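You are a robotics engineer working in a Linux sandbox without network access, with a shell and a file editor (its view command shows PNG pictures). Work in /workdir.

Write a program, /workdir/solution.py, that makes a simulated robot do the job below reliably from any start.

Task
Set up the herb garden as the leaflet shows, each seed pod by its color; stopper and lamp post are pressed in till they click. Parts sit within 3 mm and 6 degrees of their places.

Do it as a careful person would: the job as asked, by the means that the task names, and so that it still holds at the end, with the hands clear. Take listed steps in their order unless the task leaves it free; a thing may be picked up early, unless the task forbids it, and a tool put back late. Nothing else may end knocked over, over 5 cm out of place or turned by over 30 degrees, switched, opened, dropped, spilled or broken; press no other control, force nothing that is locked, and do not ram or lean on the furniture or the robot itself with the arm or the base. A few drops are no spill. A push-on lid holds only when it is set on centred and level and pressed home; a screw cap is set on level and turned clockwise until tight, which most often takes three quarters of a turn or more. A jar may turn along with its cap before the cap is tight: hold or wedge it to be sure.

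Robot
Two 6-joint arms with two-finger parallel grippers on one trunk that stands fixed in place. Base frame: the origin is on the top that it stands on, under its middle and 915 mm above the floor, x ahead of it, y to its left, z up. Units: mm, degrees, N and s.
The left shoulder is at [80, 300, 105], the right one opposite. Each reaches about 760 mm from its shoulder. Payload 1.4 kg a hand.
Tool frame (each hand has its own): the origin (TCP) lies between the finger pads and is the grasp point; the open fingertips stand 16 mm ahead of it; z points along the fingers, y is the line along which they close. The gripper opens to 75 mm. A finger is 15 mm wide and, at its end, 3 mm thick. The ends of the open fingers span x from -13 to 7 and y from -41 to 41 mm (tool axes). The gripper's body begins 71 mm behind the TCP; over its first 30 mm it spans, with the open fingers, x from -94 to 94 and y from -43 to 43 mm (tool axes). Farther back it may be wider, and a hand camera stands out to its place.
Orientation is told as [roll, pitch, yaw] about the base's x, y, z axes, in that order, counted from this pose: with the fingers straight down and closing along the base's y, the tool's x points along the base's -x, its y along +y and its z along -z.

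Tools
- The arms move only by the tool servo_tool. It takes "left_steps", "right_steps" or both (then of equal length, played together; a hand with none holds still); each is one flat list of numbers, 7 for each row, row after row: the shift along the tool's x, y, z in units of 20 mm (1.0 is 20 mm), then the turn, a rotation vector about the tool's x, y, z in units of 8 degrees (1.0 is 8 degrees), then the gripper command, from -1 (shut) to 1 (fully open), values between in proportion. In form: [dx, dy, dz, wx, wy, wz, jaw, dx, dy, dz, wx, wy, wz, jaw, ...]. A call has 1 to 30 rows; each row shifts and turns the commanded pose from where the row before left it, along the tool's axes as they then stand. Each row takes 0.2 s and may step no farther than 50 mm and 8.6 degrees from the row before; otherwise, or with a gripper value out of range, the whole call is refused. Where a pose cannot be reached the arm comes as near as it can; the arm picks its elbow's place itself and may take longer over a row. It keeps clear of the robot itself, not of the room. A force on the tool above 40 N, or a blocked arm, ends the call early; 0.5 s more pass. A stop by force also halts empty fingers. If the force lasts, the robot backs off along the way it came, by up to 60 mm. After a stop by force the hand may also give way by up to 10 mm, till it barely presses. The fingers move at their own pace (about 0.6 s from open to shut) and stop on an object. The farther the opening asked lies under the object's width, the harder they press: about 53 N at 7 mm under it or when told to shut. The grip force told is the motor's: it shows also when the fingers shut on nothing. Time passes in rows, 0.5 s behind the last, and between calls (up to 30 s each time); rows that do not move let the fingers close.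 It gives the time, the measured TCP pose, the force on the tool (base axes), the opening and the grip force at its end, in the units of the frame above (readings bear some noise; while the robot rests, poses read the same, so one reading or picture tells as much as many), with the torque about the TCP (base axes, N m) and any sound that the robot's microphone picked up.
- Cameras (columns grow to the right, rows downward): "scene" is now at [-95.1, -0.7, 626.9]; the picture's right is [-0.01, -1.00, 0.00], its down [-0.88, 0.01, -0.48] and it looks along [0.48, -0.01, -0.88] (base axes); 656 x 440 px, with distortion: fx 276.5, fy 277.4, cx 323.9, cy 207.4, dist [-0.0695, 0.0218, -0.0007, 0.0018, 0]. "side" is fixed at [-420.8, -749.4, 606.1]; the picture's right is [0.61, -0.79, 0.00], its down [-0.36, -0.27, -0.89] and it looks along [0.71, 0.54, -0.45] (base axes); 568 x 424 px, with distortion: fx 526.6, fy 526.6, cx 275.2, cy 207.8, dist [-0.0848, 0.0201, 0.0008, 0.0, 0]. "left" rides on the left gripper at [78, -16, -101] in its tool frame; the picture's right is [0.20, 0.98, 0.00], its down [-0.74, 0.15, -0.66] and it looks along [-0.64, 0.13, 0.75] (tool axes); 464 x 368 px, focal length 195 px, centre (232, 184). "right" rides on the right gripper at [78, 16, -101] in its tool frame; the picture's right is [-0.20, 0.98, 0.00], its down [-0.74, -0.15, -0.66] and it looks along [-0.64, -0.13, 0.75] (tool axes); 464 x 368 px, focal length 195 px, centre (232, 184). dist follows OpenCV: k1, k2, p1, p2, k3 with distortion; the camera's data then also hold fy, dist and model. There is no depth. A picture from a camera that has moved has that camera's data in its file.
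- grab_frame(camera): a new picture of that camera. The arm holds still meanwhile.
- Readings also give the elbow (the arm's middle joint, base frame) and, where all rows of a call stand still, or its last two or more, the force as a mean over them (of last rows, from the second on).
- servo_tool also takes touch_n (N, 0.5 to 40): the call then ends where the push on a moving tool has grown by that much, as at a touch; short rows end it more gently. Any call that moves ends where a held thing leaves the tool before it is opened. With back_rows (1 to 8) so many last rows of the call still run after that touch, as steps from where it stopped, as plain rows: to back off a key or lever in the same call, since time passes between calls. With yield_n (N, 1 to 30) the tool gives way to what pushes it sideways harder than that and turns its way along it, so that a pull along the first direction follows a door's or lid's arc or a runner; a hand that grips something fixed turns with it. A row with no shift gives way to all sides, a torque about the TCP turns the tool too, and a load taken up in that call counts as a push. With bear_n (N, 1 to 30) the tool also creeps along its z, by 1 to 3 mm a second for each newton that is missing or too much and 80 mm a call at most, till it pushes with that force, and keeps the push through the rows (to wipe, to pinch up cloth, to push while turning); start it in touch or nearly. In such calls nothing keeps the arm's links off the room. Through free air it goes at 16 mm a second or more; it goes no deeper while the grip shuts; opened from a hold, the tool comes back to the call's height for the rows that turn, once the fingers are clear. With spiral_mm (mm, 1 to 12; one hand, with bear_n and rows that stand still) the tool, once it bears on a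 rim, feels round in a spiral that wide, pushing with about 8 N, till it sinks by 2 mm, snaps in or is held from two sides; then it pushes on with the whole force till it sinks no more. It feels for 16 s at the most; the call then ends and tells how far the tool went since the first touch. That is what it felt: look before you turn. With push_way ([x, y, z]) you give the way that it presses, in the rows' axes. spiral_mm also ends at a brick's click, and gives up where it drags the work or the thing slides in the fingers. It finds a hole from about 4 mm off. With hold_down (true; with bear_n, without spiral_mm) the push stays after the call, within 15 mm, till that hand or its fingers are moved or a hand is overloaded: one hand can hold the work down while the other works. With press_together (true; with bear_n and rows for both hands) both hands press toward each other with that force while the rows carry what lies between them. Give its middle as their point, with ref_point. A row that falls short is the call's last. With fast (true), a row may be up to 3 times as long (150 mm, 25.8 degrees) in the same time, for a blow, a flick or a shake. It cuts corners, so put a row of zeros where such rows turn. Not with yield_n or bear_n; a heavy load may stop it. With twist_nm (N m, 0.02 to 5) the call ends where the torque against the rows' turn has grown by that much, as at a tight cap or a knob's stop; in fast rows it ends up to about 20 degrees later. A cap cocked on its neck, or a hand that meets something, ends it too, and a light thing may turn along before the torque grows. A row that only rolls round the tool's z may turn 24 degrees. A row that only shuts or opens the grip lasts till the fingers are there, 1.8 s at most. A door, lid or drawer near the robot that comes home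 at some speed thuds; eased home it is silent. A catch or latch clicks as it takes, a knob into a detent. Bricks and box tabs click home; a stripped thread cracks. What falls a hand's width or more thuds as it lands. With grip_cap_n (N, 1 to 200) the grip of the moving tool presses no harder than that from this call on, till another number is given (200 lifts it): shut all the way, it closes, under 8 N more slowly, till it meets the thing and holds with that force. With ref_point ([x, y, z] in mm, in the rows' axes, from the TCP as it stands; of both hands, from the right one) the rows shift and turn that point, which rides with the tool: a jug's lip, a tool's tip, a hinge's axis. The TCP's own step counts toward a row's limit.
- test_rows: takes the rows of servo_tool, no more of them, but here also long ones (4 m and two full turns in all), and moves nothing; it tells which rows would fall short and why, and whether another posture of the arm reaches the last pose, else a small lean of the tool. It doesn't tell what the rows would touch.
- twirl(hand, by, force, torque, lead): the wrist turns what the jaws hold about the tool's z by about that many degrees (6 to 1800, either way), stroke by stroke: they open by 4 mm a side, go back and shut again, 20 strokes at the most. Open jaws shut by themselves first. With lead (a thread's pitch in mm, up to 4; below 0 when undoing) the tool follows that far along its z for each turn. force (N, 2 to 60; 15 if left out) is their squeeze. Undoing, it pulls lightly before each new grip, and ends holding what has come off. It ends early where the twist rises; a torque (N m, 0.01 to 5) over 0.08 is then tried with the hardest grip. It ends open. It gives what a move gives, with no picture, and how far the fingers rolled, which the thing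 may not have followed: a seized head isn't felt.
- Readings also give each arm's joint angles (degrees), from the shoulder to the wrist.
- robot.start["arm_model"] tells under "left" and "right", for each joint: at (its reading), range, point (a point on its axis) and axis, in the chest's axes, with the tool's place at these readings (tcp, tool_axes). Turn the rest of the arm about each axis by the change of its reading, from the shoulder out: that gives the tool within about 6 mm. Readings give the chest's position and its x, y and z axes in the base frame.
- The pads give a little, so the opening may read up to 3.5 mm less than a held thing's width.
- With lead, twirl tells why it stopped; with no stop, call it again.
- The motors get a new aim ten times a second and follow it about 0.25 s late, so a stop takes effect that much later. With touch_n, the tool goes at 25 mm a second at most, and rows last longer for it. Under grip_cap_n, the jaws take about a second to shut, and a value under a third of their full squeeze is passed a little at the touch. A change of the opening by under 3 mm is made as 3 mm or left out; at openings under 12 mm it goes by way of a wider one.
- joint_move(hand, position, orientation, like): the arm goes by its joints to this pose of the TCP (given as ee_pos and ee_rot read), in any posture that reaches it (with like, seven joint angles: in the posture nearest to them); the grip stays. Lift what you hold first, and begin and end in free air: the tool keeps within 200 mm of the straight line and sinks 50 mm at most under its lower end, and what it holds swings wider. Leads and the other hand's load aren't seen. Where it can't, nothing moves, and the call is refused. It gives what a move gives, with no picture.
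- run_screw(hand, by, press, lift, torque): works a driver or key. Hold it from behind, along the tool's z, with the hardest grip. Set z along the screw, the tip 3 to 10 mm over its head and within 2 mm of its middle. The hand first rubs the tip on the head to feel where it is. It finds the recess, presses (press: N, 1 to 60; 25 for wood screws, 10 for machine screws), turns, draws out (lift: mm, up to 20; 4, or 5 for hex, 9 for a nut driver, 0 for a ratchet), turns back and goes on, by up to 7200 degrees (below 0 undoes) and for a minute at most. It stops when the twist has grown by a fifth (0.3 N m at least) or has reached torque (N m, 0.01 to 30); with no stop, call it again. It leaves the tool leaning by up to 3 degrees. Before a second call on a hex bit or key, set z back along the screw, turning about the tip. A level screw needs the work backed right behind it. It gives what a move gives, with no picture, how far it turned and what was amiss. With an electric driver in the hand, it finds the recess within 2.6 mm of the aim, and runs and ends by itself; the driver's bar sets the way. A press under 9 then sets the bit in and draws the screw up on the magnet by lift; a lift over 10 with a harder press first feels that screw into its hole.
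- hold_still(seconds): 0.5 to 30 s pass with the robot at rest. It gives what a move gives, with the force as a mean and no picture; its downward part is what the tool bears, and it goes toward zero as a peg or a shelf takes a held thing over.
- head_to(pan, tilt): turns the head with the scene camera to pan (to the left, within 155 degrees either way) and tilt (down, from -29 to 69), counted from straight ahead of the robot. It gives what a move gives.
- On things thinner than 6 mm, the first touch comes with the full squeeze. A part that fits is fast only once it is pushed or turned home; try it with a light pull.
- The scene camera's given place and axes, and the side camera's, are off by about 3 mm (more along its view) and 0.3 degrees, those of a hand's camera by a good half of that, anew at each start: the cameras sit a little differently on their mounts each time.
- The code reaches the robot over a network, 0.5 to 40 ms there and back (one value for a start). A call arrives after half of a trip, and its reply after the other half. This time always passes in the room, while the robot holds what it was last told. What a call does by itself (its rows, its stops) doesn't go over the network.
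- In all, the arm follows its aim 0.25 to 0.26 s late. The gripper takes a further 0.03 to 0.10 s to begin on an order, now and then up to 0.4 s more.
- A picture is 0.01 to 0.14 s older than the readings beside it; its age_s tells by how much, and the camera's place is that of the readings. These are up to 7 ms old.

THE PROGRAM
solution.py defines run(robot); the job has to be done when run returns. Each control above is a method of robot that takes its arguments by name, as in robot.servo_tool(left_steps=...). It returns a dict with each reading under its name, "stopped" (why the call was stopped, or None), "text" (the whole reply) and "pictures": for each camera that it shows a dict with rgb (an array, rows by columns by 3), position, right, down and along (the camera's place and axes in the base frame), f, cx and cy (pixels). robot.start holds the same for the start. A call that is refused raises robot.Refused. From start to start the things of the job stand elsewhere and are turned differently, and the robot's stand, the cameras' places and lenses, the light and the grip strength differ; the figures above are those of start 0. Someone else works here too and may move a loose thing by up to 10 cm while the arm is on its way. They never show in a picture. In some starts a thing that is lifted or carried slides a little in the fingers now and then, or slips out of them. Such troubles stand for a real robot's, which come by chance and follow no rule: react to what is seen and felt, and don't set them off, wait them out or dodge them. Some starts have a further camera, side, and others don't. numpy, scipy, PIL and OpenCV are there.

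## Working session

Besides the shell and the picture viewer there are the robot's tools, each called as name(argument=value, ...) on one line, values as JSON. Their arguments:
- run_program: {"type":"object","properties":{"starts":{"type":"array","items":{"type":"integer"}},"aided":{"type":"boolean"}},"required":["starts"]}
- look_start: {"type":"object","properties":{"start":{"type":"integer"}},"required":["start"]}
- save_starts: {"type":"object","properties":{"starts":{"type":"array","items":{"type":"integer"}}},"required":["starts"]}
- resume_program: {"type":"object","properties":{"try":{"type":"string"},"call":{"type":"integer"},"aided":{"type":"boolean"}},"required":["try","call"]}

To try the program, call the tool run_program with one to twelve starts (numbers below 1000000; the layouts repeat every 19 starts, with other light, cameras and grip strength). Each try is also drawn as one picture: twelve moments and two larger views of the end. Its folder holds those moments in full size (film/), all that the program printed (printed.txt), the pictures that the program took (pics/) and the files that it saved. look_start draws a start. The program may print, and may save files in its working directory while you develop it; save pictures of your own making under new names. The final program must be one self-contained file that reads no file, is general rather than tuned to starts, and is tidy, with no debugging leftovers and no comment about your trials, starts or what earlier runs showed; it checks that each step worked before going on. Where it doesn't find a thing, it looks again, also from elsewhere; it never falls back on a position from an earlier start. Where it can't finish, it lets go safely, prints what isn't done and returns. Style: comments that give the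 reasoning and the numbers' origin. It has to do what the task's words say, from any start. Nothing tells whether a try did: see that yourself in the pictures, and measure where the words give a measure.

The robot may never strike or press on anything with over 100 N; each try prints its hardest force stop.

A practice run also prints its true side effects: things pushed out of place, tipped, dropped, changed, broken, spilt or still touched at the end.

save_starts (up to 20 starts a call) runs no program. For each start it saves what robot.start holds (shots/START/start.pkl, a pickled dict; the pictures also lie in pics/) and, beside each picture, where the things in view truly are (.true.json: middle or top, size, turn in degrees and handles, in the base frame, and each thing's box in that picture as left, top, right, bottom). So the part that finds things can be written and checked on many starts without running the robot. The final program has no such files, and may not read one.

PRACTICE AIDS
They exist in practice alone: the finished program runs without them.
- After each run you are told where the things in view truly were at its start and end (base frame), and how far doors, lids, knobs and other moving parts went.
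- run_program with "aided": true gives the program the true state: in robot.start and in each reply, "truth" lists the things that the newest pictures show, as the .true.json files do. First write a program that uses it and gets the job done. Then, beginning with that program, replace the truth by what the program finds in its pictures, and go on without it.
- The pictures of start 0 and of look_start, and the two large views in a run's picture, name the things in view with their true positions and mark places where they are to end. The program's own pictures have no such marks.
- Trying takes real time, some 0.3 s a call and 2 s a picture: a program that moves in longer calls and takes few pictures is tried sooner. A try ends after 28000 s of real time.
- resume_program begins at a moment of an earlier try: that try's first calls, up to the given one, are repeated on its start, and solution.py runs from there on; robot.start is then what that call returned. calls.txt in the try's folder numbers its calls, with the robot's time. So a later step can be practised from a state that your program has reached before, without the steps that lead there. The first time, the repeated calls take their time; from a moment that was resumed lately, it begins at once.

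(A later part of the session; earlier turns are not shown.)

```bash
cd /workdir; ls; ls runs | tail -20; wc -l src/*.py; cat src/g_job.py
```

```text
build.py
dev
pics
runs
sheet.py
shots
solution.py
src
src_030
start0
v
031_start20
031_start3
031_start31
031_start4
032_start20
032_start21
033_start0
033_start7
034_start14
034_start20
034_start21
034_start3
034_start4
034_start40
034_start43
034_start44
034_start45
034_start47
034_start53
034_start8
  104 src/a_geometry.py
  178 src/b_shapes.py
  158 src/c_view.py
  407 src/d_world.py
  187 src/e_arm.py
  204 src/f_gardener.py
  424 src/g_job.py
 1662 total


# ------------------------------------------------------------------- the job

class Step(NamedTuple):
    """How one part is put in."""
    part: str
    side: str              # the hand on whose side it is laid out
    base: str              # the thing that takes it
    seat: tuple            # where its foot comes to rest in that thing
    entry: float           # how far above the seat it meets the rim
    hold: tuple            # where it is gripped: x, y, the fingertips' height, the top
    width: float           # between the fingers
    leans: tuple           # of the hand: the least, the best and the most
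    squeeze: float
    tilt: tuple = (0, 0)   # about its x and y, to dip a corner into the rim
    slide: tuple = (0, 0, 0, 0)  # that corner's way to the walls: from, height, push outward and down
    gap: float = 6         # between a finger and the part, before and after the grip
    play: float = 0        # how much farther back it may be gripped
    press: float = 0       # the most that it is pressed home with
    click: bool = False
    watched: bool = False  # the holding hand cannot see the fit, so the other one comes to look


BACK_FIRST = 'purple', 'blue', 'green', 'red', 'yellow'
STEPS = [
    Step('pump', 'left', 'tank', (CRADLE_X, 0, TANK_FLOOR), 6.3, (-2, 0, 16, 33.6), 39.5, (10, 22, 40), 40, (-3, -3.5), (3, 0, -1, 2)),
    Step('deck', 'left', 'tank', (0, 0, 66.7), 9.3, (9, 0, 7, 23), 11, (3, 15, 33), 50, (2, 3.2), (-3, 4, 1.3, 0), play=24),
    Step('dipstick', 'left', 'deck', (*DIPSTICK_HOLE, DECK_TOP - 50), 50, (0, 0, 54, 66), 16, (3, 15, 30), 50),
    Step('stopper', 'left', 'deck', (*STOPPER_HOLE, DECK_TOP - 6.3), 6.3, (0, 0, 14, 23), 16, (0, 11, 15), 50, press=42, click=True),
    *(Step(colour + ' pod', 'right', 'deck', (*POD_HOLES[colour], DECK_TOP - POD_RING), POD_RING,
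           (0, 0, 36, POD_TOP), 38, (6, 18, 36), 25) for colour in BACK_FIRST),
    *(Step('dome', 'right', colour + ' pod', (0, 0, POD_FLOOR), POD_TOP - POD_FLOOR, (0, 0, 9, 20), 30, (6, 18, 36), 25)
      for colour in BACK_FIRST),
    Step('post', 'left', 'tank', (SOCKET_X, 0, 35), 40.5, (0, 0, 112, 140), 24, (18, 30, 48), 50, (-5, -9), (3, 0, -1, 2), 14,
         press=42, click=True, watched=True),
    Step('hood', 'right', 'post', (-SLEEVE_X, 0, POST_TOP - 30), 30, (48, 0, 14, 26.3), 30, (30, 42, 60), 50, (-4, -8), (-3, 0, .8, 1.5), 14,
         press=6, watched=True)]
TURN = Step('tank', 'left', 'tank', (0, 0, 0), 0, (0, 110.6, 54, TANK_TOP), 9, (6, 18, 36), 50, gap=12)


class Errand:
    """Takes one part to its seat."""

    def __init__(self, gardener, step):
        self.gardener, self.step, self.side, self.world = gardener, step, step.side, gardener.world
        self.arm, self.base = gardener.arms[step.side], self.world[step.base]
        parts = [thing for thing in self.world.things if thing.name == step.part and thing not in gardener.done]
        self.part = max(parts, key=lambda thing: (thing.parent is self.base, thing.located, thing.place[1]))
        self.nose = flat(SLEEVE_X if step.part == 'hood' else 0)  # the middle of the end that goes in
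        self.clear = max(block.top for block in self.part.blocks) - step.hold[2] + 15  # lifts the fingers off it
        self.opening = step.width + 2 * step.gap
        self.eyes = [self.side]
        self.grip, self.spin, self.dither = None, 0, np.zeros(2)

    @property
    def hand(self):
        return self.gardener.hand(self.side)

    @property
    def seat(self):
        return self.base.pose @ flat(*self.step.seat)

    @property
    def offset(self):
        """The part's pose against its seat, taken at its nose."""
        self.world.follow_arms()
        seat = self.seat @ flat(yaw=yaw_of(inv(self.seat) @ self.part.pose) * self.part.round)
        return six(inv(seat @ self.nose) @ self.part.pose @ self.nose)

    def glide(self, *goals, step, push=None):
        self.gardener.glide(self.side, goals, step, push)

    def look(self, *things):
        """Looks with the hand and any other eye. Returns whether one confirms these things."""
        confirmed, slack = False, self.part.slack
        for eye in self.eyes:
            confirmed |= self.gardener.look(eye).confirms(*things)
            self.part.slack = None  # the next eye sees the same moment
        self.part.slack = slack
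        return confirmed

    def grip_at(self, lean, back):
        """The hand's pose in the part's frame, with the middle of what the pads cover on the hold."""
        x, y, tip, top = self.step.hold
        sine, cosine = np.sin(np.radians(lean)), np.cos(np.radians(lean))
        pad = -1, 0, (8 * sine + 16 * cosine - (top - tip) / 2) / cosine
        return hand_pose((x + back, y, (tip + top) / 2), 0, lean) @ inv(frame(pad))

    def plan(self):
        """Chooses the grip, and the turn at the seat, that suit the arm at both ends of the way."""
        step, part, gardener = self.step, self.part, self.gardener
        turns = np.arange(-90, 91, 15) if part.round else [0]
        least, best, most = step.leans
        holds = np.array(list(itertools.product(np.linspace(least, most, 11), np.arange(0, step.play + 1, 8))))
        grips = np.array([[flat(yaw=turn) @ self.grip_at(lean, back) for turn in turns] for lean, back in holds])
        points = gardener.body(self.side, self.opening)[::2]
        costs = []
        for pose, above, apart in ((part.pose, raised(part.pose, 30), [part]),
                                   (self.seat, self.lined_up(min(step.entry, 40) + 10, 0, 0), [part, self.base] if step.base != 'tank' else [part])):
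            strain = gardener.strain(self.side, np.array([pose @ grips, above @ grips])).max(0)
            costs.append(strain + (7 - gardener.clearance(pose @ grips, points, apart)).clip(0) ** 2 / 2)
        # The fingers' broad bases stand out forward, toward whatever stands behind the trays.
        reach = at(part.pose @ grips, points)
        costs[0] += ((reach[..., 0] - BACK).clip(0) * (reach[..., 2] < 200)).max(-1) / 4 + abs(holds - (best, 0)).sum(1)[:, None] / 5
        costs = costs[0][:, :, None] + costs[1][:, None]
        if 'pod' in part.name:  # it is not turned, so that its label reads from the front
            costs += 1e3 * (1 - np.eye(len(turns)))
        hold, start, end = np.unravel_index(costs.argmin(), costs.shape)
        self.grip, self.spin = grips[hold, start], turns[end] - turns[start]
        note('   plan cost %.1f lean %d back %d turn %d spin %d' % (costs.min(), 180 - tilt_of(self.grip), holds[hold, 1], turns[start], self.spin))

    def approach(self):
        """Goes over the part, and follows it if it has been moved."""
        part, gardener = self.part, self.gardener
        near = part.place if part.place.any() else self.world['mat' if self.side == 'left' else 'board'].place
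        sightings = gardener.sightings(self.side, part, near)
        while True:
            if part.located:
                loose = part.parent is None
                part.slack = (spreads(6, .1, 0, 0 if part.round else 5), np.eye(4)) if loose else None
                self.plan()
                self.arm.set_jaw(self.opening + 12)
                gardener.travel(self.side, raised(part.pose @ self.grip, min(self.clear + 30, 100)))
                self.world.loosen(part, spreads(1.5, .1, 0, 0 if part.round else 1) * loose)
                if self.look(part):
                    self.arm.set_jaw(self.opening)
                    self.glide(raised(part.pose @ self.grip, min(self.clear - 7, 30)), step=5)
                    if self.look(part):
                        return
                    self.glide(raised(self.hand, self.clear + 15), step=8)
            next(sightings)

    def grasp(self):
        part, world, arm, step = self.part, self.world, self.arm, self.step
        self.approach()
        for _ in range(4):
            if length((self.hand - part.pose @ self.grip)[:3, 3]) > 2:
                self.glide(part.pose @ self.grip, step=3)
        arm.grip(0, grip_cap_n=step.squeeze)
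        note('   width', arm.width)
        if abs(arm.width - step.width + 1) > 4:
            raise Trouble('the fingers missed it')
        # The closing fingers centre the part and square it up.
        world.loosen(part, np.array([.4, 2, .1, .3, .3, 0 if part.round else 2]), inv(part.pose) @ flat(*part.place, yaw_of(self.hand)))
        grip = flat(yaw=(yaw_of(inv(part.pose) @ self.hand) - yaw_of(self.grip)) * part.round) @ self.grip
        world.constrain(part, world.hands[self.side], grip, np.eye(4), np.array([1e3, .3, 1e3, .4, 1e3, .4]))
        part.slack = None
        self.look()

    def lift(self):
        part, world, arm = self.part, self.world, self.arm
        arm.holding = arm.width
        if part.parent is not self.base:
            part.home = part.pose
        world.attach(part, world.hands[self.side])
        # Between flat pads a thing can slide two ways and pivot.
        part.slack = np.array([4, .2, 4, .3, 6, .3]), inv(part.local)
        note('   in hand', six(inv(part.local) @ inv(self.grip)))
        self.glide(raised(self.hand, 40), step=4)
        world.loosen(part, spreads(.15, .15, .2, .1))
        self.look()

    def let_go(self):
        self.arm.grip(self.opening)
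        self.glide(raised(self.hand, self.clear), step=4)

    def lined_up(self, height, outward, tilt):
        """The part's pose over its seat, shifted and tipped away from the shoulder."""
        away = np.array([1, -SIGN[self.side]])
        aside = frame((*outward * away + self.dither, height), (*tilt * np.array(self.step.tilt) * (-away[1], away[0]), 0))
        return self.seat @ self.nose @ aside @ inv(self.nose)

    def over(self, height, outward=0, tilt=0):
        """The hand's pose that lines the part up."""
        return self.lined_up(height, outward, tilt) @ flat(yaw=self.spin) @ inv(self.part.local)

    def carry(self, watched):
        """Takes the part over its seat, and follows the tank if that has been moved."""
        gardener, step, tank, other = self.gardener, self.step, self.world['tank'], OTHER[self.side]
        sightings = gardener.sightings(self.side, tank, tank.place)
        while True:
            hover = self.over(max(step.entry + 25, TANK_TOP + 20 - self.seat[2, 3]), step.slide[0], 1)
            if watched:
                hulls = [hull for pose in (hover, self.over(0)) for hull in
                         self.world.robot_hulls(self.side, self.world.joints_for(self.side, pose)[0])]
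                gardener.watch(other, raised(self.seat @ self.nose, step.entry)[:3, 3], 160, 0, hulls)
                self.eyes = [other, self.side]
            gardener.travel(self.side, hover)
            self.world.loosen(tank, spreads(1, 0, 0, .3))
            if watched:
                self.world.loosen(self.part, np.array([1.5, 0, 1.5, 0, 1, 0]), inv(self.part.local))
            if self.look(*self.world.riders(tank)):
                self.show('hover')
                return
            gardener.face(tank.place)  # a large part may hide the tank from the hand that holds it
            if gardener.look('scene').confirms(*self.world.riders(tank)):
                self.show('hover by scene')
                return
            next(sightings)

    def force(self, outward, down):
        """The wind-up that pushes the part's nose toward the far corner of its seat, and down."""
        way = self.seat[:3, :3] @ (outward, -SIGN[self.side] * outward, -down)
        return self.arm.wind_up((self.part.local @ self.nose)[:3, 3], way)

    def touched(self):
        """Admits that a touch may have shifted the tank, and the part in the pads."""
        self.world.loosen(self.world['tank'], spreads(1, 0, 0, .4))
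        self.world.loosen(self.part, np.array([.2, 0, .2, .3, 1.5, .3]), inv(self.part.local))

    def close_in(self):
        """Comes down toward the rim in short moves, till friction leaves the part on its line."""
        short, level = self.step.slide[:2]
        funnel = any(self.step.tilt)
        for height in np.array([7, 5.5, 4, 4]) + self.step.entry + level + 2 * funnel:
            self.glide(self.over(height, short, 1), step=1.5)
            goal = self.lined_up(height, short, 1)
            if length((self.part.pose @ self.nose - goal @ self.nose)[:2, 3]) < (1.5 if funnel else .9):
                return

    def enter(self):
        """Lowers the part into its rim. Returns whether it went in."""
        over, entry, (short, level, outward, down) = self.over, self.step.entry, self.step.slide
        depth = min(entry, 14) if any(self.step.tilt) else 6
        self.glide(over(entry + level + 12, short, 1), step=3)
        self.look()
        self.show('seen')
        self.close_in()
        if any(self.step.tilt):
            self.glide(over(entry + level, short, 1), step=1.5, push=0)
            self.show('touch')
            self.glide(over(entry + level - .5, short, 1), step=.2, push=self.force(0, down))
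            self.show('down')
            self.glide(over(entry + level - 1, 0, 1), step=.6, push=self.force(outward, down))
            self.show('slid')
            if length(self.offset[:2]) > 10:
                return False
            # It sinks as it is righted, so that the corner cannot jump out again.
            self.glide(over(max(min(self.offset[2], entry) - 7, 0)), step=1, push=self.force(outward / 2, down))
            self.show('righted')
            if length(self.offset[:2]) > 12:
                return False
        self.glide(over(entry - depth), step=1.5, push=0)
        self.touched()
        self.show('sunk')
        if depth < 14:
            self.look()
        self.show('IN' if self.offset[2] < entry - depth / 2 else 'BLOCKED')
        if self.offset[2] > entry - depth / 2:
            return False
        self.world.constrain(self.part, self.base, self.nose, inv(self.base.pose) @ self.seat @ self.nose, spreads(1.5, 1e3, 1e3, 1e3))
        return True

    def lower(self):
        """Lowers the part a little at a time, so that a jam is met gently and can be rocked free."""
        while self.offset[2] > .5:
            goal = max(self.offset[2] - 10, -2)
            self.glide(self.over(goal), step=2, push=0)
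            self.show('down')
            if self.offset[2] > goal + 5:
                self.glide(*(self.over(goal + 2, 0, tilt) for tilt in (-.4, .4, 0)), step=1, push=0)
                self.show('rocked')
            if goal < 0 or self.offset[2] > goal + 6:
                break

    def press(self):
        """Presses the part along its axis, harder each time, till it clicks."""
        force = 1
        while force < self.step.press and not self.arm.clicked and length(self.offset[:2]) < 16 and self.offset[2] > -14:
            force += 5
            self.glide(self.hand, step=1, push=self.force(0, force))
            self.show('pressed')
        # The load shifts the readings by millimetres. Eased off at once, the arm would drag the tank that far.
        for force in (*np.arange(force - 6, 2, -6), 0):
            self.glide(self.hand, step=1, push=self.force(0, force))
        self.show('eased')

    def insert(self):
        """Returns whether the part has come home."""
        self.arm.clicked = False
        if not self.enter():
            return False
        self.lower()
        if self.step.press:
            self.press()
        if self.step.click:
            return self.arm.clicked
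        self.look()
        self.show('seated')
        return self.offset[2] < max(4.5, min(self.step.entry / 2, 6))

    def back_out(self):
        self.glide(raised(self.hand, max(self.step.entry + 14 - self.offset[2], 0)), step=3, push=0)
        self.touched()

    def settle(self):
        """Notes that the part sits in its seat, with the play that it has there."""
        play = spreads(.5, .3, .3, 0 if self.part.round or self.step.click else .4)
        self.world.put(self.part, self.base, flat(*self.step.seat), play)
        self.part.slack = None

    def release(self):
        """Lets go and checks the part, from elsewhere too if it does not show. A click needs no check."""
        part, world = self.part, self.world
        world.attach(part, self.base)
        if self.step.click:
            self.settle()
        self.let_go()
        if self.step.click:
            return
        world.loosen(part, spreads(1, 1.5, 1, 0 if part.round else 1))
        part.slack = spreads(3, 3, 4, 0 if part.round else 3), np.eye(4)
        for distance in (130, 180, None):
            seen, offset = self.look(part), self.offset
            self.show('released' if seen else 'UNSEEN')
            # The task allows 3 mm and 6 degrees. The dark pump's place and a clear dome's tilt show less well.
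            if seen and offset[2] < min(self.step.entry / 2, 6) and length(offset[:2]) < 6 and (part.name == 'dome' or length(offset[3:]) < 6):
                return self.settle()
            if distance:
                self.gardener.watch(self.side, at(self.seat, self.step.hold[2] * UP), distance, 45)
        raise Trouble('it does not sit right')

    def make_room(self):
        gardener, other = self.gardener, OTHER[self.side]
        rest = gardener.around(other, 0, 230)
        if gardener.bearing(other) < 60 and length((gardener.hand(other) - rest)[:3, 3]) > 40:
            gardener.travel(other, rest)
        if gardener.bearing(self.side) > 90:
            gardener.travel(self.side, gardener.around(self.side, 60, 260))

    def run(self):
        self.make_room()
        self.grasp()
        self.lift()
        # A part from a stand is as hard to put back as to put in, so it gets more tries in one grip.
        standing = self.part.name in STANDS
        for tries in range(12 if standing else 5):
            self.dither = self.world.random.normal(size=2) * .9 * (tries > 2)
            self.carry(self.step.watched or tries > 1)
            if self.insert():
                self.release()
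                return self.gardener.done.append(self.part)
            self.back_out()
            slid = six(self.part.local @ self.grip)
            if not standing and length(slid[:3]) > 7:
                raise Trouble('it has slid in the fingers')
        raise Trouble('it does not go in')

    def abandon(self):
        """Frees the hand. What it still holds is set down where it came from."""
        part, world = self.part, self.world
        if self.arm.holding:
            self.gardener.travel(self.side, raised(part.home, 35) @ inv(part.local))
            self.look()
            self.glide(part.home @ inv(part.local), step=2)
        if part.parent is world.hands[self.side]:
            world.put(part, None, flat(*part.place[:2], TRAY_TOP, yaw_of(part.pose)), spreads(3, .3, .1, 0 if part.round else 3))
            part.located = bool(self.arm.holding)
        part.slack = None
        self.let_go()


class Turning(Errand):
    """Turns the empty tank on the counter by its left wall, so that both wrists can work high above it."""

    def best_turn(self):
        """The least turn that brings post and hood within easy reach; 30 degrees would be too much."""
        turns = np.arange(-26, 27, 2)
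        costs = abs(turns) / 10
        for side, hand in (('left', hand_pose((SOCKET_X, 0, 235), 0, 33)), ('right', hand_pose((26, 0, 275), 0, 45))):
            costs += self.gardener.strain(side, np.array([self.part.pose @ flat(yaw=turn) @ hand for turn in turns]))
        note('   turn %.0f by %d cost %.1f from %.1f' % (yaw_of(self.part.pose), turns[costs.argmin()], costs.min(), costs[13]))
        return turns[costs.argmin()]

    def run(self):
        if abs(self.best_turn()) < 3:
            return
        self.make_room()
        self.grasp()
        tank, grip = self.part.pose, inv(self.part.pose) @ self.hand
        self.glide(*(tank @ flat(yaw=turn) @ grip for turn in np.linspace(0, self.best_turn(), 6)[1:]), step=3)
        turned = flat(*tank[:2, 3], 0, yaw_of(self.hand @ inv(grip)))
        self.world.put(self.part, None, turned, spreads(4, .1, .1, 3))
        self.let_go()
        if not self.look(self.part):
            next(self.gardener.sightings(self.side, self.part, tank[:3, 3]))
        self.show('turned')


def persist(errand):
    """Makes errands and runs them till one works."""
    attempt = None
    for _ in range(5):
        try:
            if attempt:
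                attempt.abandon()
            attempt = errand()
            return attempt.run()
        except Trouble as trouble:
            print('Trouble with the %s: %s' % (attempt.step.part, trouble))
            note('!! TROUBLE', trouble)
    attempt.abandon()
    raise Trouble('five attempts failed')


def work(gardener):
    for step in STEPS[len(gardener.done):]:
        checkpoint(gardener)
        note('==', step.part, step.base)
        if step.part == 'deck':  # the last chance to take the tank by its wall
            persist(functools.partial(Turning, gardener, TURN))
        persist(functools.partial(Errand, gardener, step))


def run(robot):
    gardener = Gardener(robot)
    try:
        gardener.survey()
        work(gardener)
    except (Trouble, robot.Refused) as trouble:
        print('Stopped, as %s. Not done: %s.' % (trouble, ', '.join(step.part for step in STEPS[len(gardener.done):])))
    for side in SIGN:
        gardener.park(side)
```

```bash
cd /workdir; cat src/f_gardener.py src/e_arm.py
```

```text
# ------------------------------------------------------- seeing and moving


def edge_points(corners, spacing=9):
    """Points along the edges of a convex hull."""
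    pairs = {tuple(sorted(pair)) for face in ConvexHull(corners).simplices for pair in itertools.combinations(face, 2)}
    return np.vstack([np.linspace(corners[a], corners[b], int(length(corners[a] - corners[b]) / spacing) + 2)
                      for a, b in sorted(pairs)])


class Gardener:
    """The robot's eyes and hands, in terms of where things truly are."""

    def __init__(self, robot):
        self.robot = robot
        self.arms = {side: Arm(robot, side) for side in SIGN}
        for side, arm in self.arms.items():
            arm.partner = self.arms[OTHER[side]]
        self.world = World(robot.start, self.arms)
        self.done = []

    def look(self, camera):
        """Takes a picture and learns from it."""
        view = self.world.open(camera, self.robot.grab_frame(camera=camera)['pictures'][camera])
        self.world.observe(view)
        return view

    def face(self, point):
        """Turns the head toward a point."""
        way = point - self.world.cameras['scene'].place * UP
        self.robot.head_to(pan=float(np.clip(np.degrees(np.arctan2(way[1], way[0] + 150)), -60, 60)), tilt=52)

    def spot(self, view, thing, centre, reach):
        """Searches a view for a thing that stands loose. Returns whether it is found."""
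        world, before = self.world, self.world.save()
        pose, score = world.search(view, thing, np.array(centre, float), reach)
        note('   spot', thing.name, '%.2f' % score, six(pose) if pose is not None else None)
        if score > CLEAR:
            if thing.round:  # its turn does not show, but it is laid out square to its tray
                pose = flat(*pose[:3, 3], yaw_of(world['board' if pose[1, 3] < 0 else 'mat'].pose))
            world.put(thing, None, pose, spreads(4, .3, .1, 0 if thing.round else 4))
            if world.align(view, world.riders(thing)):
                return True
        world.restore(before)
        return False

    def survey(self):
        """Finds what can be seen from above, with the arms out of the way."""
        world = self.world
        for side, arm in self.arms.items():
            arm.sync()
            self.park(side)
        for side, tray in (('left', world['mat']), ('right', world['board'])):
            for pan in (24, 36, 12, 48):
                self.robot.head_to(pan=pan * SIGN[side], tilt=52)
                view = self.look('scene')
                if not world['tank'].located:
                    self.spot(view, world['tank'], (300, 0, 0), 300)
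                if self.spot(view, tray, (300, 380 * SIGN[side], 0), 300):
                    break
            else:
                raise Trouble('the %s cannot be found' % tray.name)
            names = [step.part for step in STEPS if step.side == side]
            for thing in sorted(world.things, key=lambda thing: -thing.radius):
                if thing.name in STANDS and thing.name in names:
                    world.put(thing, tray, flat(*STANDS[thing.name], TRAY_TOP), spreads(.5, .3, .5, 0 if thing.round else 1))
                elif thing.name in names:
                    self.spot(view, thing, tray.place, 220)
        if not world['tank'].located:
            next(self.sightings('left', world['tank'], np.array([300., 0, 0])))

    def sightings(self, side, thing, near):
        """Looks for a thing from one place after another, pausing whenever it seems found."""
        tank = thing.name == 'tank'
        for camera, reach in self.lookouts(side, near, tank):
            thing.located = thing.located and tank  # the arms go on avoiding the tank's old place
            if self.spot(self.look(camera), thing, near, 150 if thing.located else reach):
                yield
        raise Trouble('the %s cannot be found' % thing.name)

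    def lookouts(self, side, near, large):
        """Brings one camera after another to bear on a place. Gives each, and how far round to search."""
        self.face(near)
        yield 'scene' if large else side, 130
        for arm in SIGN if large else [side]:
            self.park(arm)
        yield 'scene', 250
        side = OTHER[side] if self.held(side) else side
        for shift in ((0, 0, 0), (0, 90, 0), (0, -90, 0), (-90, 0, 0), (90, 0, 0)):
            self.watch(side, near * (1, 1, 0) + shift, 250, 60)
            yield side, 250

    def hand(self, side):
        self.world.follow_arms()
        return self.world.hands[side].pose

    def held(self, side):
        return [thing for thing in self.world.known if thing.parent is self.world.hands[side]]

    def body(self, side, opening):
        """Points all over a hand and what it holds, in the tool frame."""
        points = [edge_points(hull) for hull in hand_hulls(opening, side)]
        for thing in self.held(side):
            points += [at(thing.local, block.rim[::2] + height * UP) for block in thing.blocks
                       for height in np.linspace(block.bottom, block.top, 2 + int((block.top - block.bottom) / 30))]
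        return np.vstack(points)

    def clearance(self, poses, points, apart=(), hulls=()):
        """How far points that ride on each of these poses stay from things and convex hulls."""
        points = at(poses, points)
        room = points[..., 2].min(-1) - TRAY_TOP
        for thing in self.world.known:
            if thing not in apart and thing.parent not in self.world.hands.values():
                local = at(inv(thing.pose), points)
                for block in thing.blocks:
                    if block.solid:
                        room = np.minimum(room, block.distance(local).min(-1))
        for hull in hulls:
            planes = ConvexHull(hull).equations
            room = np.minimum(room, (points @ planes[:, :3].T + planes[:, 3]).max(-1).min(-1) - 15)
        return room

    def line(self, side, start, end, step):
        """Joint angles that take a hand along a straight line, without its start."""
        way = six(inv(start) @ end)
        count = int(max(length(way[:3]) / step, length(way[3:]) / min(step, 4))) + 1
        return self.world.joints_for(side, np.array([start @ nudge(way * (i + 1) / count) for i in range(count)]))[0]

    def glide(self, side, goals, step, push=None):
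        """Moves a hand straight through some poses, by so many mm a row."""
        poses = [self.hand(side), *goals]
        self.arms[side].follow(np.vstack([self.line(side, a, b, step) for a, b in zip(poses, poses[1:])]), push)
        note('   glide', six(inv(goals[-1]) @ self.hand(side)), self.arms[side].force)

    def travel(self, side, goal):
        """Takes a hand up, across and down to a pose, as low as is safe."""
        arm, start = self.arms[side], self.hand(side)
        points, hulls, plans = self.body(side, arm.width)[::2], self.world.robot_hulls(OTHER[side]), []
        for height in (0, 120, 150, 180, 220, 260, 300, 340, 380):
            up = self.line(side, start, raised(start, max(height - start[2, 3], 0)), 15)
            above = raised(goal, max(height - goal[2, 3], 0))
            across = arm.sweep(up[-1], self.world.joints_for(side, above)[0])
            poses = self.world.hand_at(side, across)
            # It stays over the tank's height everywhere, since someone may have moved the tank.
            room = min(self.clearance(poses, points, hulls=hulls).min(), at(poses, points)[..., 2].min() - TANK_TOP)
            plans.append((min(room, 18), -height, np.vstack([up, across, self.line(side, above, goal, 12)])))
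            if room > 18:
                break
        room, height, path = max(plans, key=lambda plan: plan[:2])
        arrived = arm.follow(path)
        note('   travel', side, goal[:3, 3], 'room %.0f at %.0f' % (room, -height), six(inv(goal) @ self.hand(side)))
        if arm.astray:
            arm.sync()
        if not arrived:
            raise Trouble('the arm was stopped on its way')

    def strain(self, side, poses):
        """A cost for poses that an arm reaches badly: out of reach, near a joint's limit or near its own foot."""
        arm = self.arms[side]
        joints, miss = self.world.joints_for(side, poses)
        spare = np.minimum(*(abs(joints - limit) for limit in arm.limits)).min(-1)
        # By test_rows, the robot keeps the hand's camera 80 mm from the column under the shoulder.
        read, _, pivots = arm.forward(joints)
        camera = at(read, self.world.mounts[side][:3, 3]) - pivots[..., 1, :]
        crowding = (88 - np.hypot(length(camera[..., :2]), camera[..., 2].clip(0))).clip(0)
        return miss * 5 + (8 - spare).clip(0) + (joints[..., 5] / 50) ** 2 + crowding ** 2 / 4

    def watch(self, side, point, distance, dip, hulls=()):
        """Brings a hand to where its camera sees a point from about this far, looking down by dip."""
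        draw = functools.partial(self.world.random.uniform, size=400)
        out = point - self.arms[side].pivots[0]
        headings = np.degrees(np.arctan2(out[1], out[0])) + draw(-15, 50) * -SIGN[side]
        # The fingers hide what lies over 25 degrees from the tool's z, except to their sides.
        aside = draw(-.5, .5)
        sights = unit(np.c_[-draw(.1, .45) - 2 * (abs(aside) - .3).clip(0) * draw(0, 2), aside, 1 + 0 * aside])
        ranges = distance * draw(1, 2)
        targets = self.world.mounts[side][:3, 3] + sights * ranges[:, None]
        poses = np.array([hand_pose(point, heading, lean) @ frame(-target)
                          for heading, lean, target in zip(headings, draw(10, 55), targets)])
        points = self.body(side, self.arms[side].width)[::3]
        room = self.clearance(poses, points, hulls=[*hulls, *self.world.robot_hulls(OTHER[side])])
        costs = self.strain(side, poses) + (30 - room).clip(0) + (at(poses, points)[..., 0].max(1) - BACK).clip(0) + ranges / 20
        costs += abs(np.degrees(np.arcsin((at(poses, self.world.mounts[side][:3, 3]) - point)[:, 2] / ranges)) - dip) / 3
        note('   watch cost %.1f room %.0f range %.0f' % (costs.min(), room[costs.argmin()], ranges[costs.argmin()]))
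        self.travel(side, poses[costs.argmin()])

    def around(self, side, bearing, radius):
        """A pose high over everything, at a bearing outward from an arm's shoulder."""
        turn = flat(*self.arms[side].pivots[0, :2], yaw=bearing * SIGN[side])
        return turn @ hand_pose((radius, 0, 300), 0, 40)

    def bearing(self, side):
        out = self.hand(side)[:3, 3] - self.arms[side].pivots[0]
        return np.degrees(np.arctan2(out[1], out[0])) * SIGN[side]

    def park(self, side):
        """Swings an arm out to its side, where it hides nothing from the head's camera."""
        arm = self.arms[side]
        if self.bearing(side) < 95:
            self.travel(side, self.around(side, max(self.bearing(side), 0), 300))
        stops = [arm.joints, *arm.solve(np.array([self.around(side, 105, 300), self.around(side, 105, 430)]))[0]]
        arm.follow(np.vstack([arm.sweep(a, b) for a, b in zip(stops, stops[1:])]))


# ---------------------------------------------------------------------- arms

class Trouble(Exception):
    """Something did not work out."""


class Arm:
    """One arm's kinematics and motions, in terms of the angles that it reads.

    Each joint is a spring that drags its link against dry friction, so a link stays
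    put while its command is within a band round it. The figures were measured by
    pressing on the counter and by watching small steps with the hand's camera.
    """

    JOINTS = [0, 1, 3, 4, 5, 6]  # the third of the seven told joints does not exist
    STIFFNESS = np.radians([80, 80, 80, 10, 10, 10])  # N m a degree
    BACKLASH = np.array([.15, 0, 0, 0, .1, .1])  # gravity takes it out of the three others

    def __init__(self, robot, side):
        self.robot, self.side = robot, side
        model = robot.start['arm_model'][side]
        chest = from_axes(robot.start['chest position'], robot.start['chest axes'])
        self.zero = np.array(model['at'])[self.JOINTS]
        self.limits = np.array(model['range'])[self.JOINTS].T
        self.limits[0, 2] = 33  # with a straighter elbow the wrist no longer follows its command
        self.axes = unit(np.array(model['axis'])[self.JOINTS]) @ chest[:3, :3].T
        self.pivots = at(chest, np.array(model['point'])[self.JOINTS])
        self.tool = chest @ from_axes(model['tcp'], model['tool_axes'])
        self.twists = np.zeros((6, 4, 4))
        for twist, axis, pivot in zip(self.twists, self.axes, self.pivots):
            twist[:3] = np.c_[skew(axis), np.cross(pivot, axis)]
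        self.joints, self.clicked, self.partner = self.zero, False, None
        self.holding = 0  # the width of what the fingers hold
        self.take(robot.start)
        self.aim = self.read  # the commanded pose, which the rows step on from
        self.astray = False  # after a stop, it is only surely known once synced in free air
        self.jaw, self.push = 1., np.zeros(6)
        # The friction bands' middles and half widths are kept up to date as it moves.
        self.middle, self.band = np.zeros(6), np.array([.35, 1, .8, .7, .65, .55])

    def take(self, reply):
        """Notes the readings of a reply."""
        turn = Rotation.from_euler('xyz', reply[self.side + '_ee_rot'], degrees=True)
        self.settle(frame(reply[self.side + '_ee_pos'], turn.as_rotvec(degrees=True)) @ HAND_DOWN)
        self.width = reply[self.side + '_width']
        self.clicked |= 'snap' in reply['text'] or 'click' in reply['text']
        self.force = np.array(reply.get(self.side + '_mean force', reply[self.side + '_contact_force']))

    def settle(self, read):
        """Notes the read pose. The motors' angles follow from it finer than they are told."""
        motors = self.solve(read, spare=None)[0]
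        self.joints = np.clip(self.joints, motors - self.BACKLASH, motors + self.BACKLASH)
        self.read, self.pose = read, self.forward(self.joints)[0]

    def forward(self, joints):
        """Tool poses, Jacobians and pivots for one set or a stack of joint angles."""
        angle = np.radians(joints - self.zero)[..., None, None]
        turns = np.eye(4) + np.sin(angle) * self.twists + (1 - np.cos(angle)) * (self.twists @ self.twists)
        links = np.stack(list(itertools.accumulate(np.moveaxis(turns, -3, 0), np.matmul)), -3)
        pose = links[..., 5, :, :] @ self.tool
        axes = (links[..., :3, :3] @ self.axes[..., None])[..., 0]
        pivots = (links[..., :3, :3] @ self.pivots[..., None])[..., 0] + links[..., :3, 3]
        shifts = np.radians(np.cross(axes, pose[..., None, :3, 3] - pivots))
        return pose, np.swapaxes(np.concatenate([shifts, axes], -1), -1, -2), pivots

    def solve(self, poses, spare=2.5):
        """Joint angles for one pose or a stack, and by how much they miss (mm + degrees).

        Each joint keeps spare degrees from its limit, where the place is kept and the
        orientation gives way. Without spare, the posture next to the present one is meant.
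        """
        goals = poses.reshape(-1, 4, 4)
        joints = np.tile(self.joints, (len(goals), 1))
        if spare is not None:
            # Start from the elbow-up posture that is turned toward the goal.
            wrists = at(goals, at(inv(self.tool), self.pivots[5])) - self.pivots[0]
            bearing = np.degrees(np.arctan2(wrists[:, 1], wrists[:, 0]))
            heading = np.degrees(np.arctan2(-goals[:, 0, 1], goals[:, 1, 1]))
            joints[:] = [0, 15, 70, 55, 90, 0]
            joints[:, 0] = bearing * self.axes[0, 2]
            joints[:, 5] = np.clip(wrap(bearing - heading), -100, 100) * (self.axes[5] @ self.tool[:3, 2])
        low, high = (-360, 360) if spare is None else self.limits + [[spare], [-spare]]
        weight = np.array([1, 1, 1, .5, .5, .5])
        for _ in range(40):
            pose, jacobian, _ = self.forward(joints)
            error = six(goals @ inv(pose))
            error[:, :3] = goals[:, :3, 3] - pose[:, :3, 3]
            step = np.zeros_like(joints)
            for _ in range(2):
                free = ~((joints <= low) & (step < 0) | (joints >= high) & (step > 0))
                rows = jacobian * weight[:, None] * free[:, None]
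                normal = rows.swapaxes(1, 2) @ rows + 1e-3 * np.eye(6)
                step = np.linalg.solve(normal, rows.swapaxes(1, 2) @ (error * weight)[..., None])[..., 0]
            joints = np.clip(joints + step * 15 / np.maximum(abs(step).max(1), 15)[:, None], low, high)
            if abs(step).max() < .003:
                break
        miss = length(error[:, :3]) + length(error[:, 3:])
        return joints.reshape(poses.shape[:-2] + (6,)), miss.reshape(poses.shape[:-2])

    def sweep(self, start, end):
        """Joint angles from one posture to another, easing in and out."""
        way = self.forward(np.linspace(start, end, 9))[0]
        steps = six(inv(way[:-1]) @ way[1:])
        count = int(max(length(steps[:, :3]).sum() / 25, length(steps[:, 3:]).sum() / 4.5)) + 2
        share = (1 - np.cos(np.linspace(0, np.pi, count + 1)[1:, None])) / 2
        return start + share * (end - start)

    def follow(self, path, push=None):
        """Moves through joint angles, leading each joint by its friction.

        A joint that is not to move is commanded to the middle of its band, where the
        command's jitter cannot shift it. With push, the springs are wound up as well.
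        """
        way, anchor, idle, orders = np.zeros(6), self.joints, np.full(6, np.inf), []
        # The shoulder's friction grows with its load; its band is kept for a reach of 350 mm.
        loads = np.ones((len(path), 6))
        loads[:, 1] = length(self.forward(path)[0][:, :2, 3] - self.pivots[0, :2]).clip(200) / 350
        for joints, load in zip(path, loads):
            moved = abs(joints - anchor) > .1
            way, anchor = np.where(moved, np.sign(joints - anchor), way), np.where(moved, joints, anchor)
            idle = np.where(moved, 0, idle + 1)
            orders.append(joints + self.middle + way * self.band * load)
        if push is not None:
            orders = orders + np.linspace(self.push, push + np.zeros(6), len(path) + 1)[1:]
        self.push = np.zeros(6) + (0 if push is None else push)
        self.joints = path[-1] - way  # so that the links end trailing their motors
        arrived = self.command(self.forward(np.array(orders))[0])
        if push is None and arrived and abs(path[-1] - self.joints).max() < 3:
            short = np.clip(path[-1] - self.joints, -.6, .6) * (idle < 4)
            self.middle = np.clip(self.middle + .25 * short, -2, 2)
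            self.band = np.clip(self.band + .3 * way * short, .2, 2)
        return arrived

    def wind_up(self, point, force):
        """How far the commands must lead the joints for a force at a point of the tool."""
        pose, jacobian, _ = self.forward(self.joints)
        wrench = np.r_[np.degrees(force), np.cross(pose[:3, :3] @ point, force)] / 1000
        return jacobian.T @ wrench / self.STIFFNESS

    def command(self, poses, **options):
        """Sends the commanded pose through these poses. Returns whether nothing stopped it."""
        rows, aim = [], self.aim
        for pose in [*poses, poses[-1], poses[-1]]:  # two still rows let the arm come to rest
            # A row may step 50 mm and 8.6 degrees at most.
            way = six(inv(aim) @ pose)
            for left in range(int(max(length(way[:3]) / 48, length(way[3:]) / 8.3)) + 1, 0, -1):
                step = np.round(six(inv(aim) @ pose) / left, 6)
                aim = aim @ nudge(step)
                rows.append([*step[:3] / 20, *step[3:] / 8, self.jaw])
        for first in range(0, len(rows), 30):
            steps = np.ravel(rows[first:first + 30]).tolist()
            reply = self.robot.servo_tool(**{self.side + '_steps': steps}, **options)
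            self.take(reply)
            self.aim, stopped = aim, reply['stopped'] or 'out of reach' in reply['text']
            if stopped:  # a stop resets the commands of both arms
                self.partner.sync()
                self.sync()
                self.astray = True
                break
        if self.holding and self.width < self.holding - 5:
            self.holding = 0
            raise Trouble('it slipped out of the fingers')
        return not stopped

    def sync(self):
        """Sets the commanded pose to the read one, where it is not known."""
        self.aim, self.astray, self.middle = self.read, False, np.zeros(6)
        turn = Rotation.from_matrix((self.aim @ HAND_DOWN)[:3, :3]).as_euler('xyz', degrees=True)
        try:
            self.take(self.robot.joint_move(hand=self.side, position=self.aim[:3, 3].tolist(), orientation=turn.tolist()))
        except self.robot.Refused as refusal:
            print('The', self.side, 'arm goes on from where it is:', refusal)

    def grip(self, opening, **options):
        """Moves the fingers toward an opening in mm, with the arm relaxed."""
        relaxed = self.forward(self.joints + self.middle)[0]
        self.push = np.zeros(6)
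        self.command([relaxed])
        self.set_jaw(opening)
        self.holding = 0
        self.command([relaxed], **options)

    def set_jaw(self, opening):
        """The opening that the fingers take up during the next motion."""
        self.jaw = float(np.clip(opening / 37.5 - 1, -1, 1))
```

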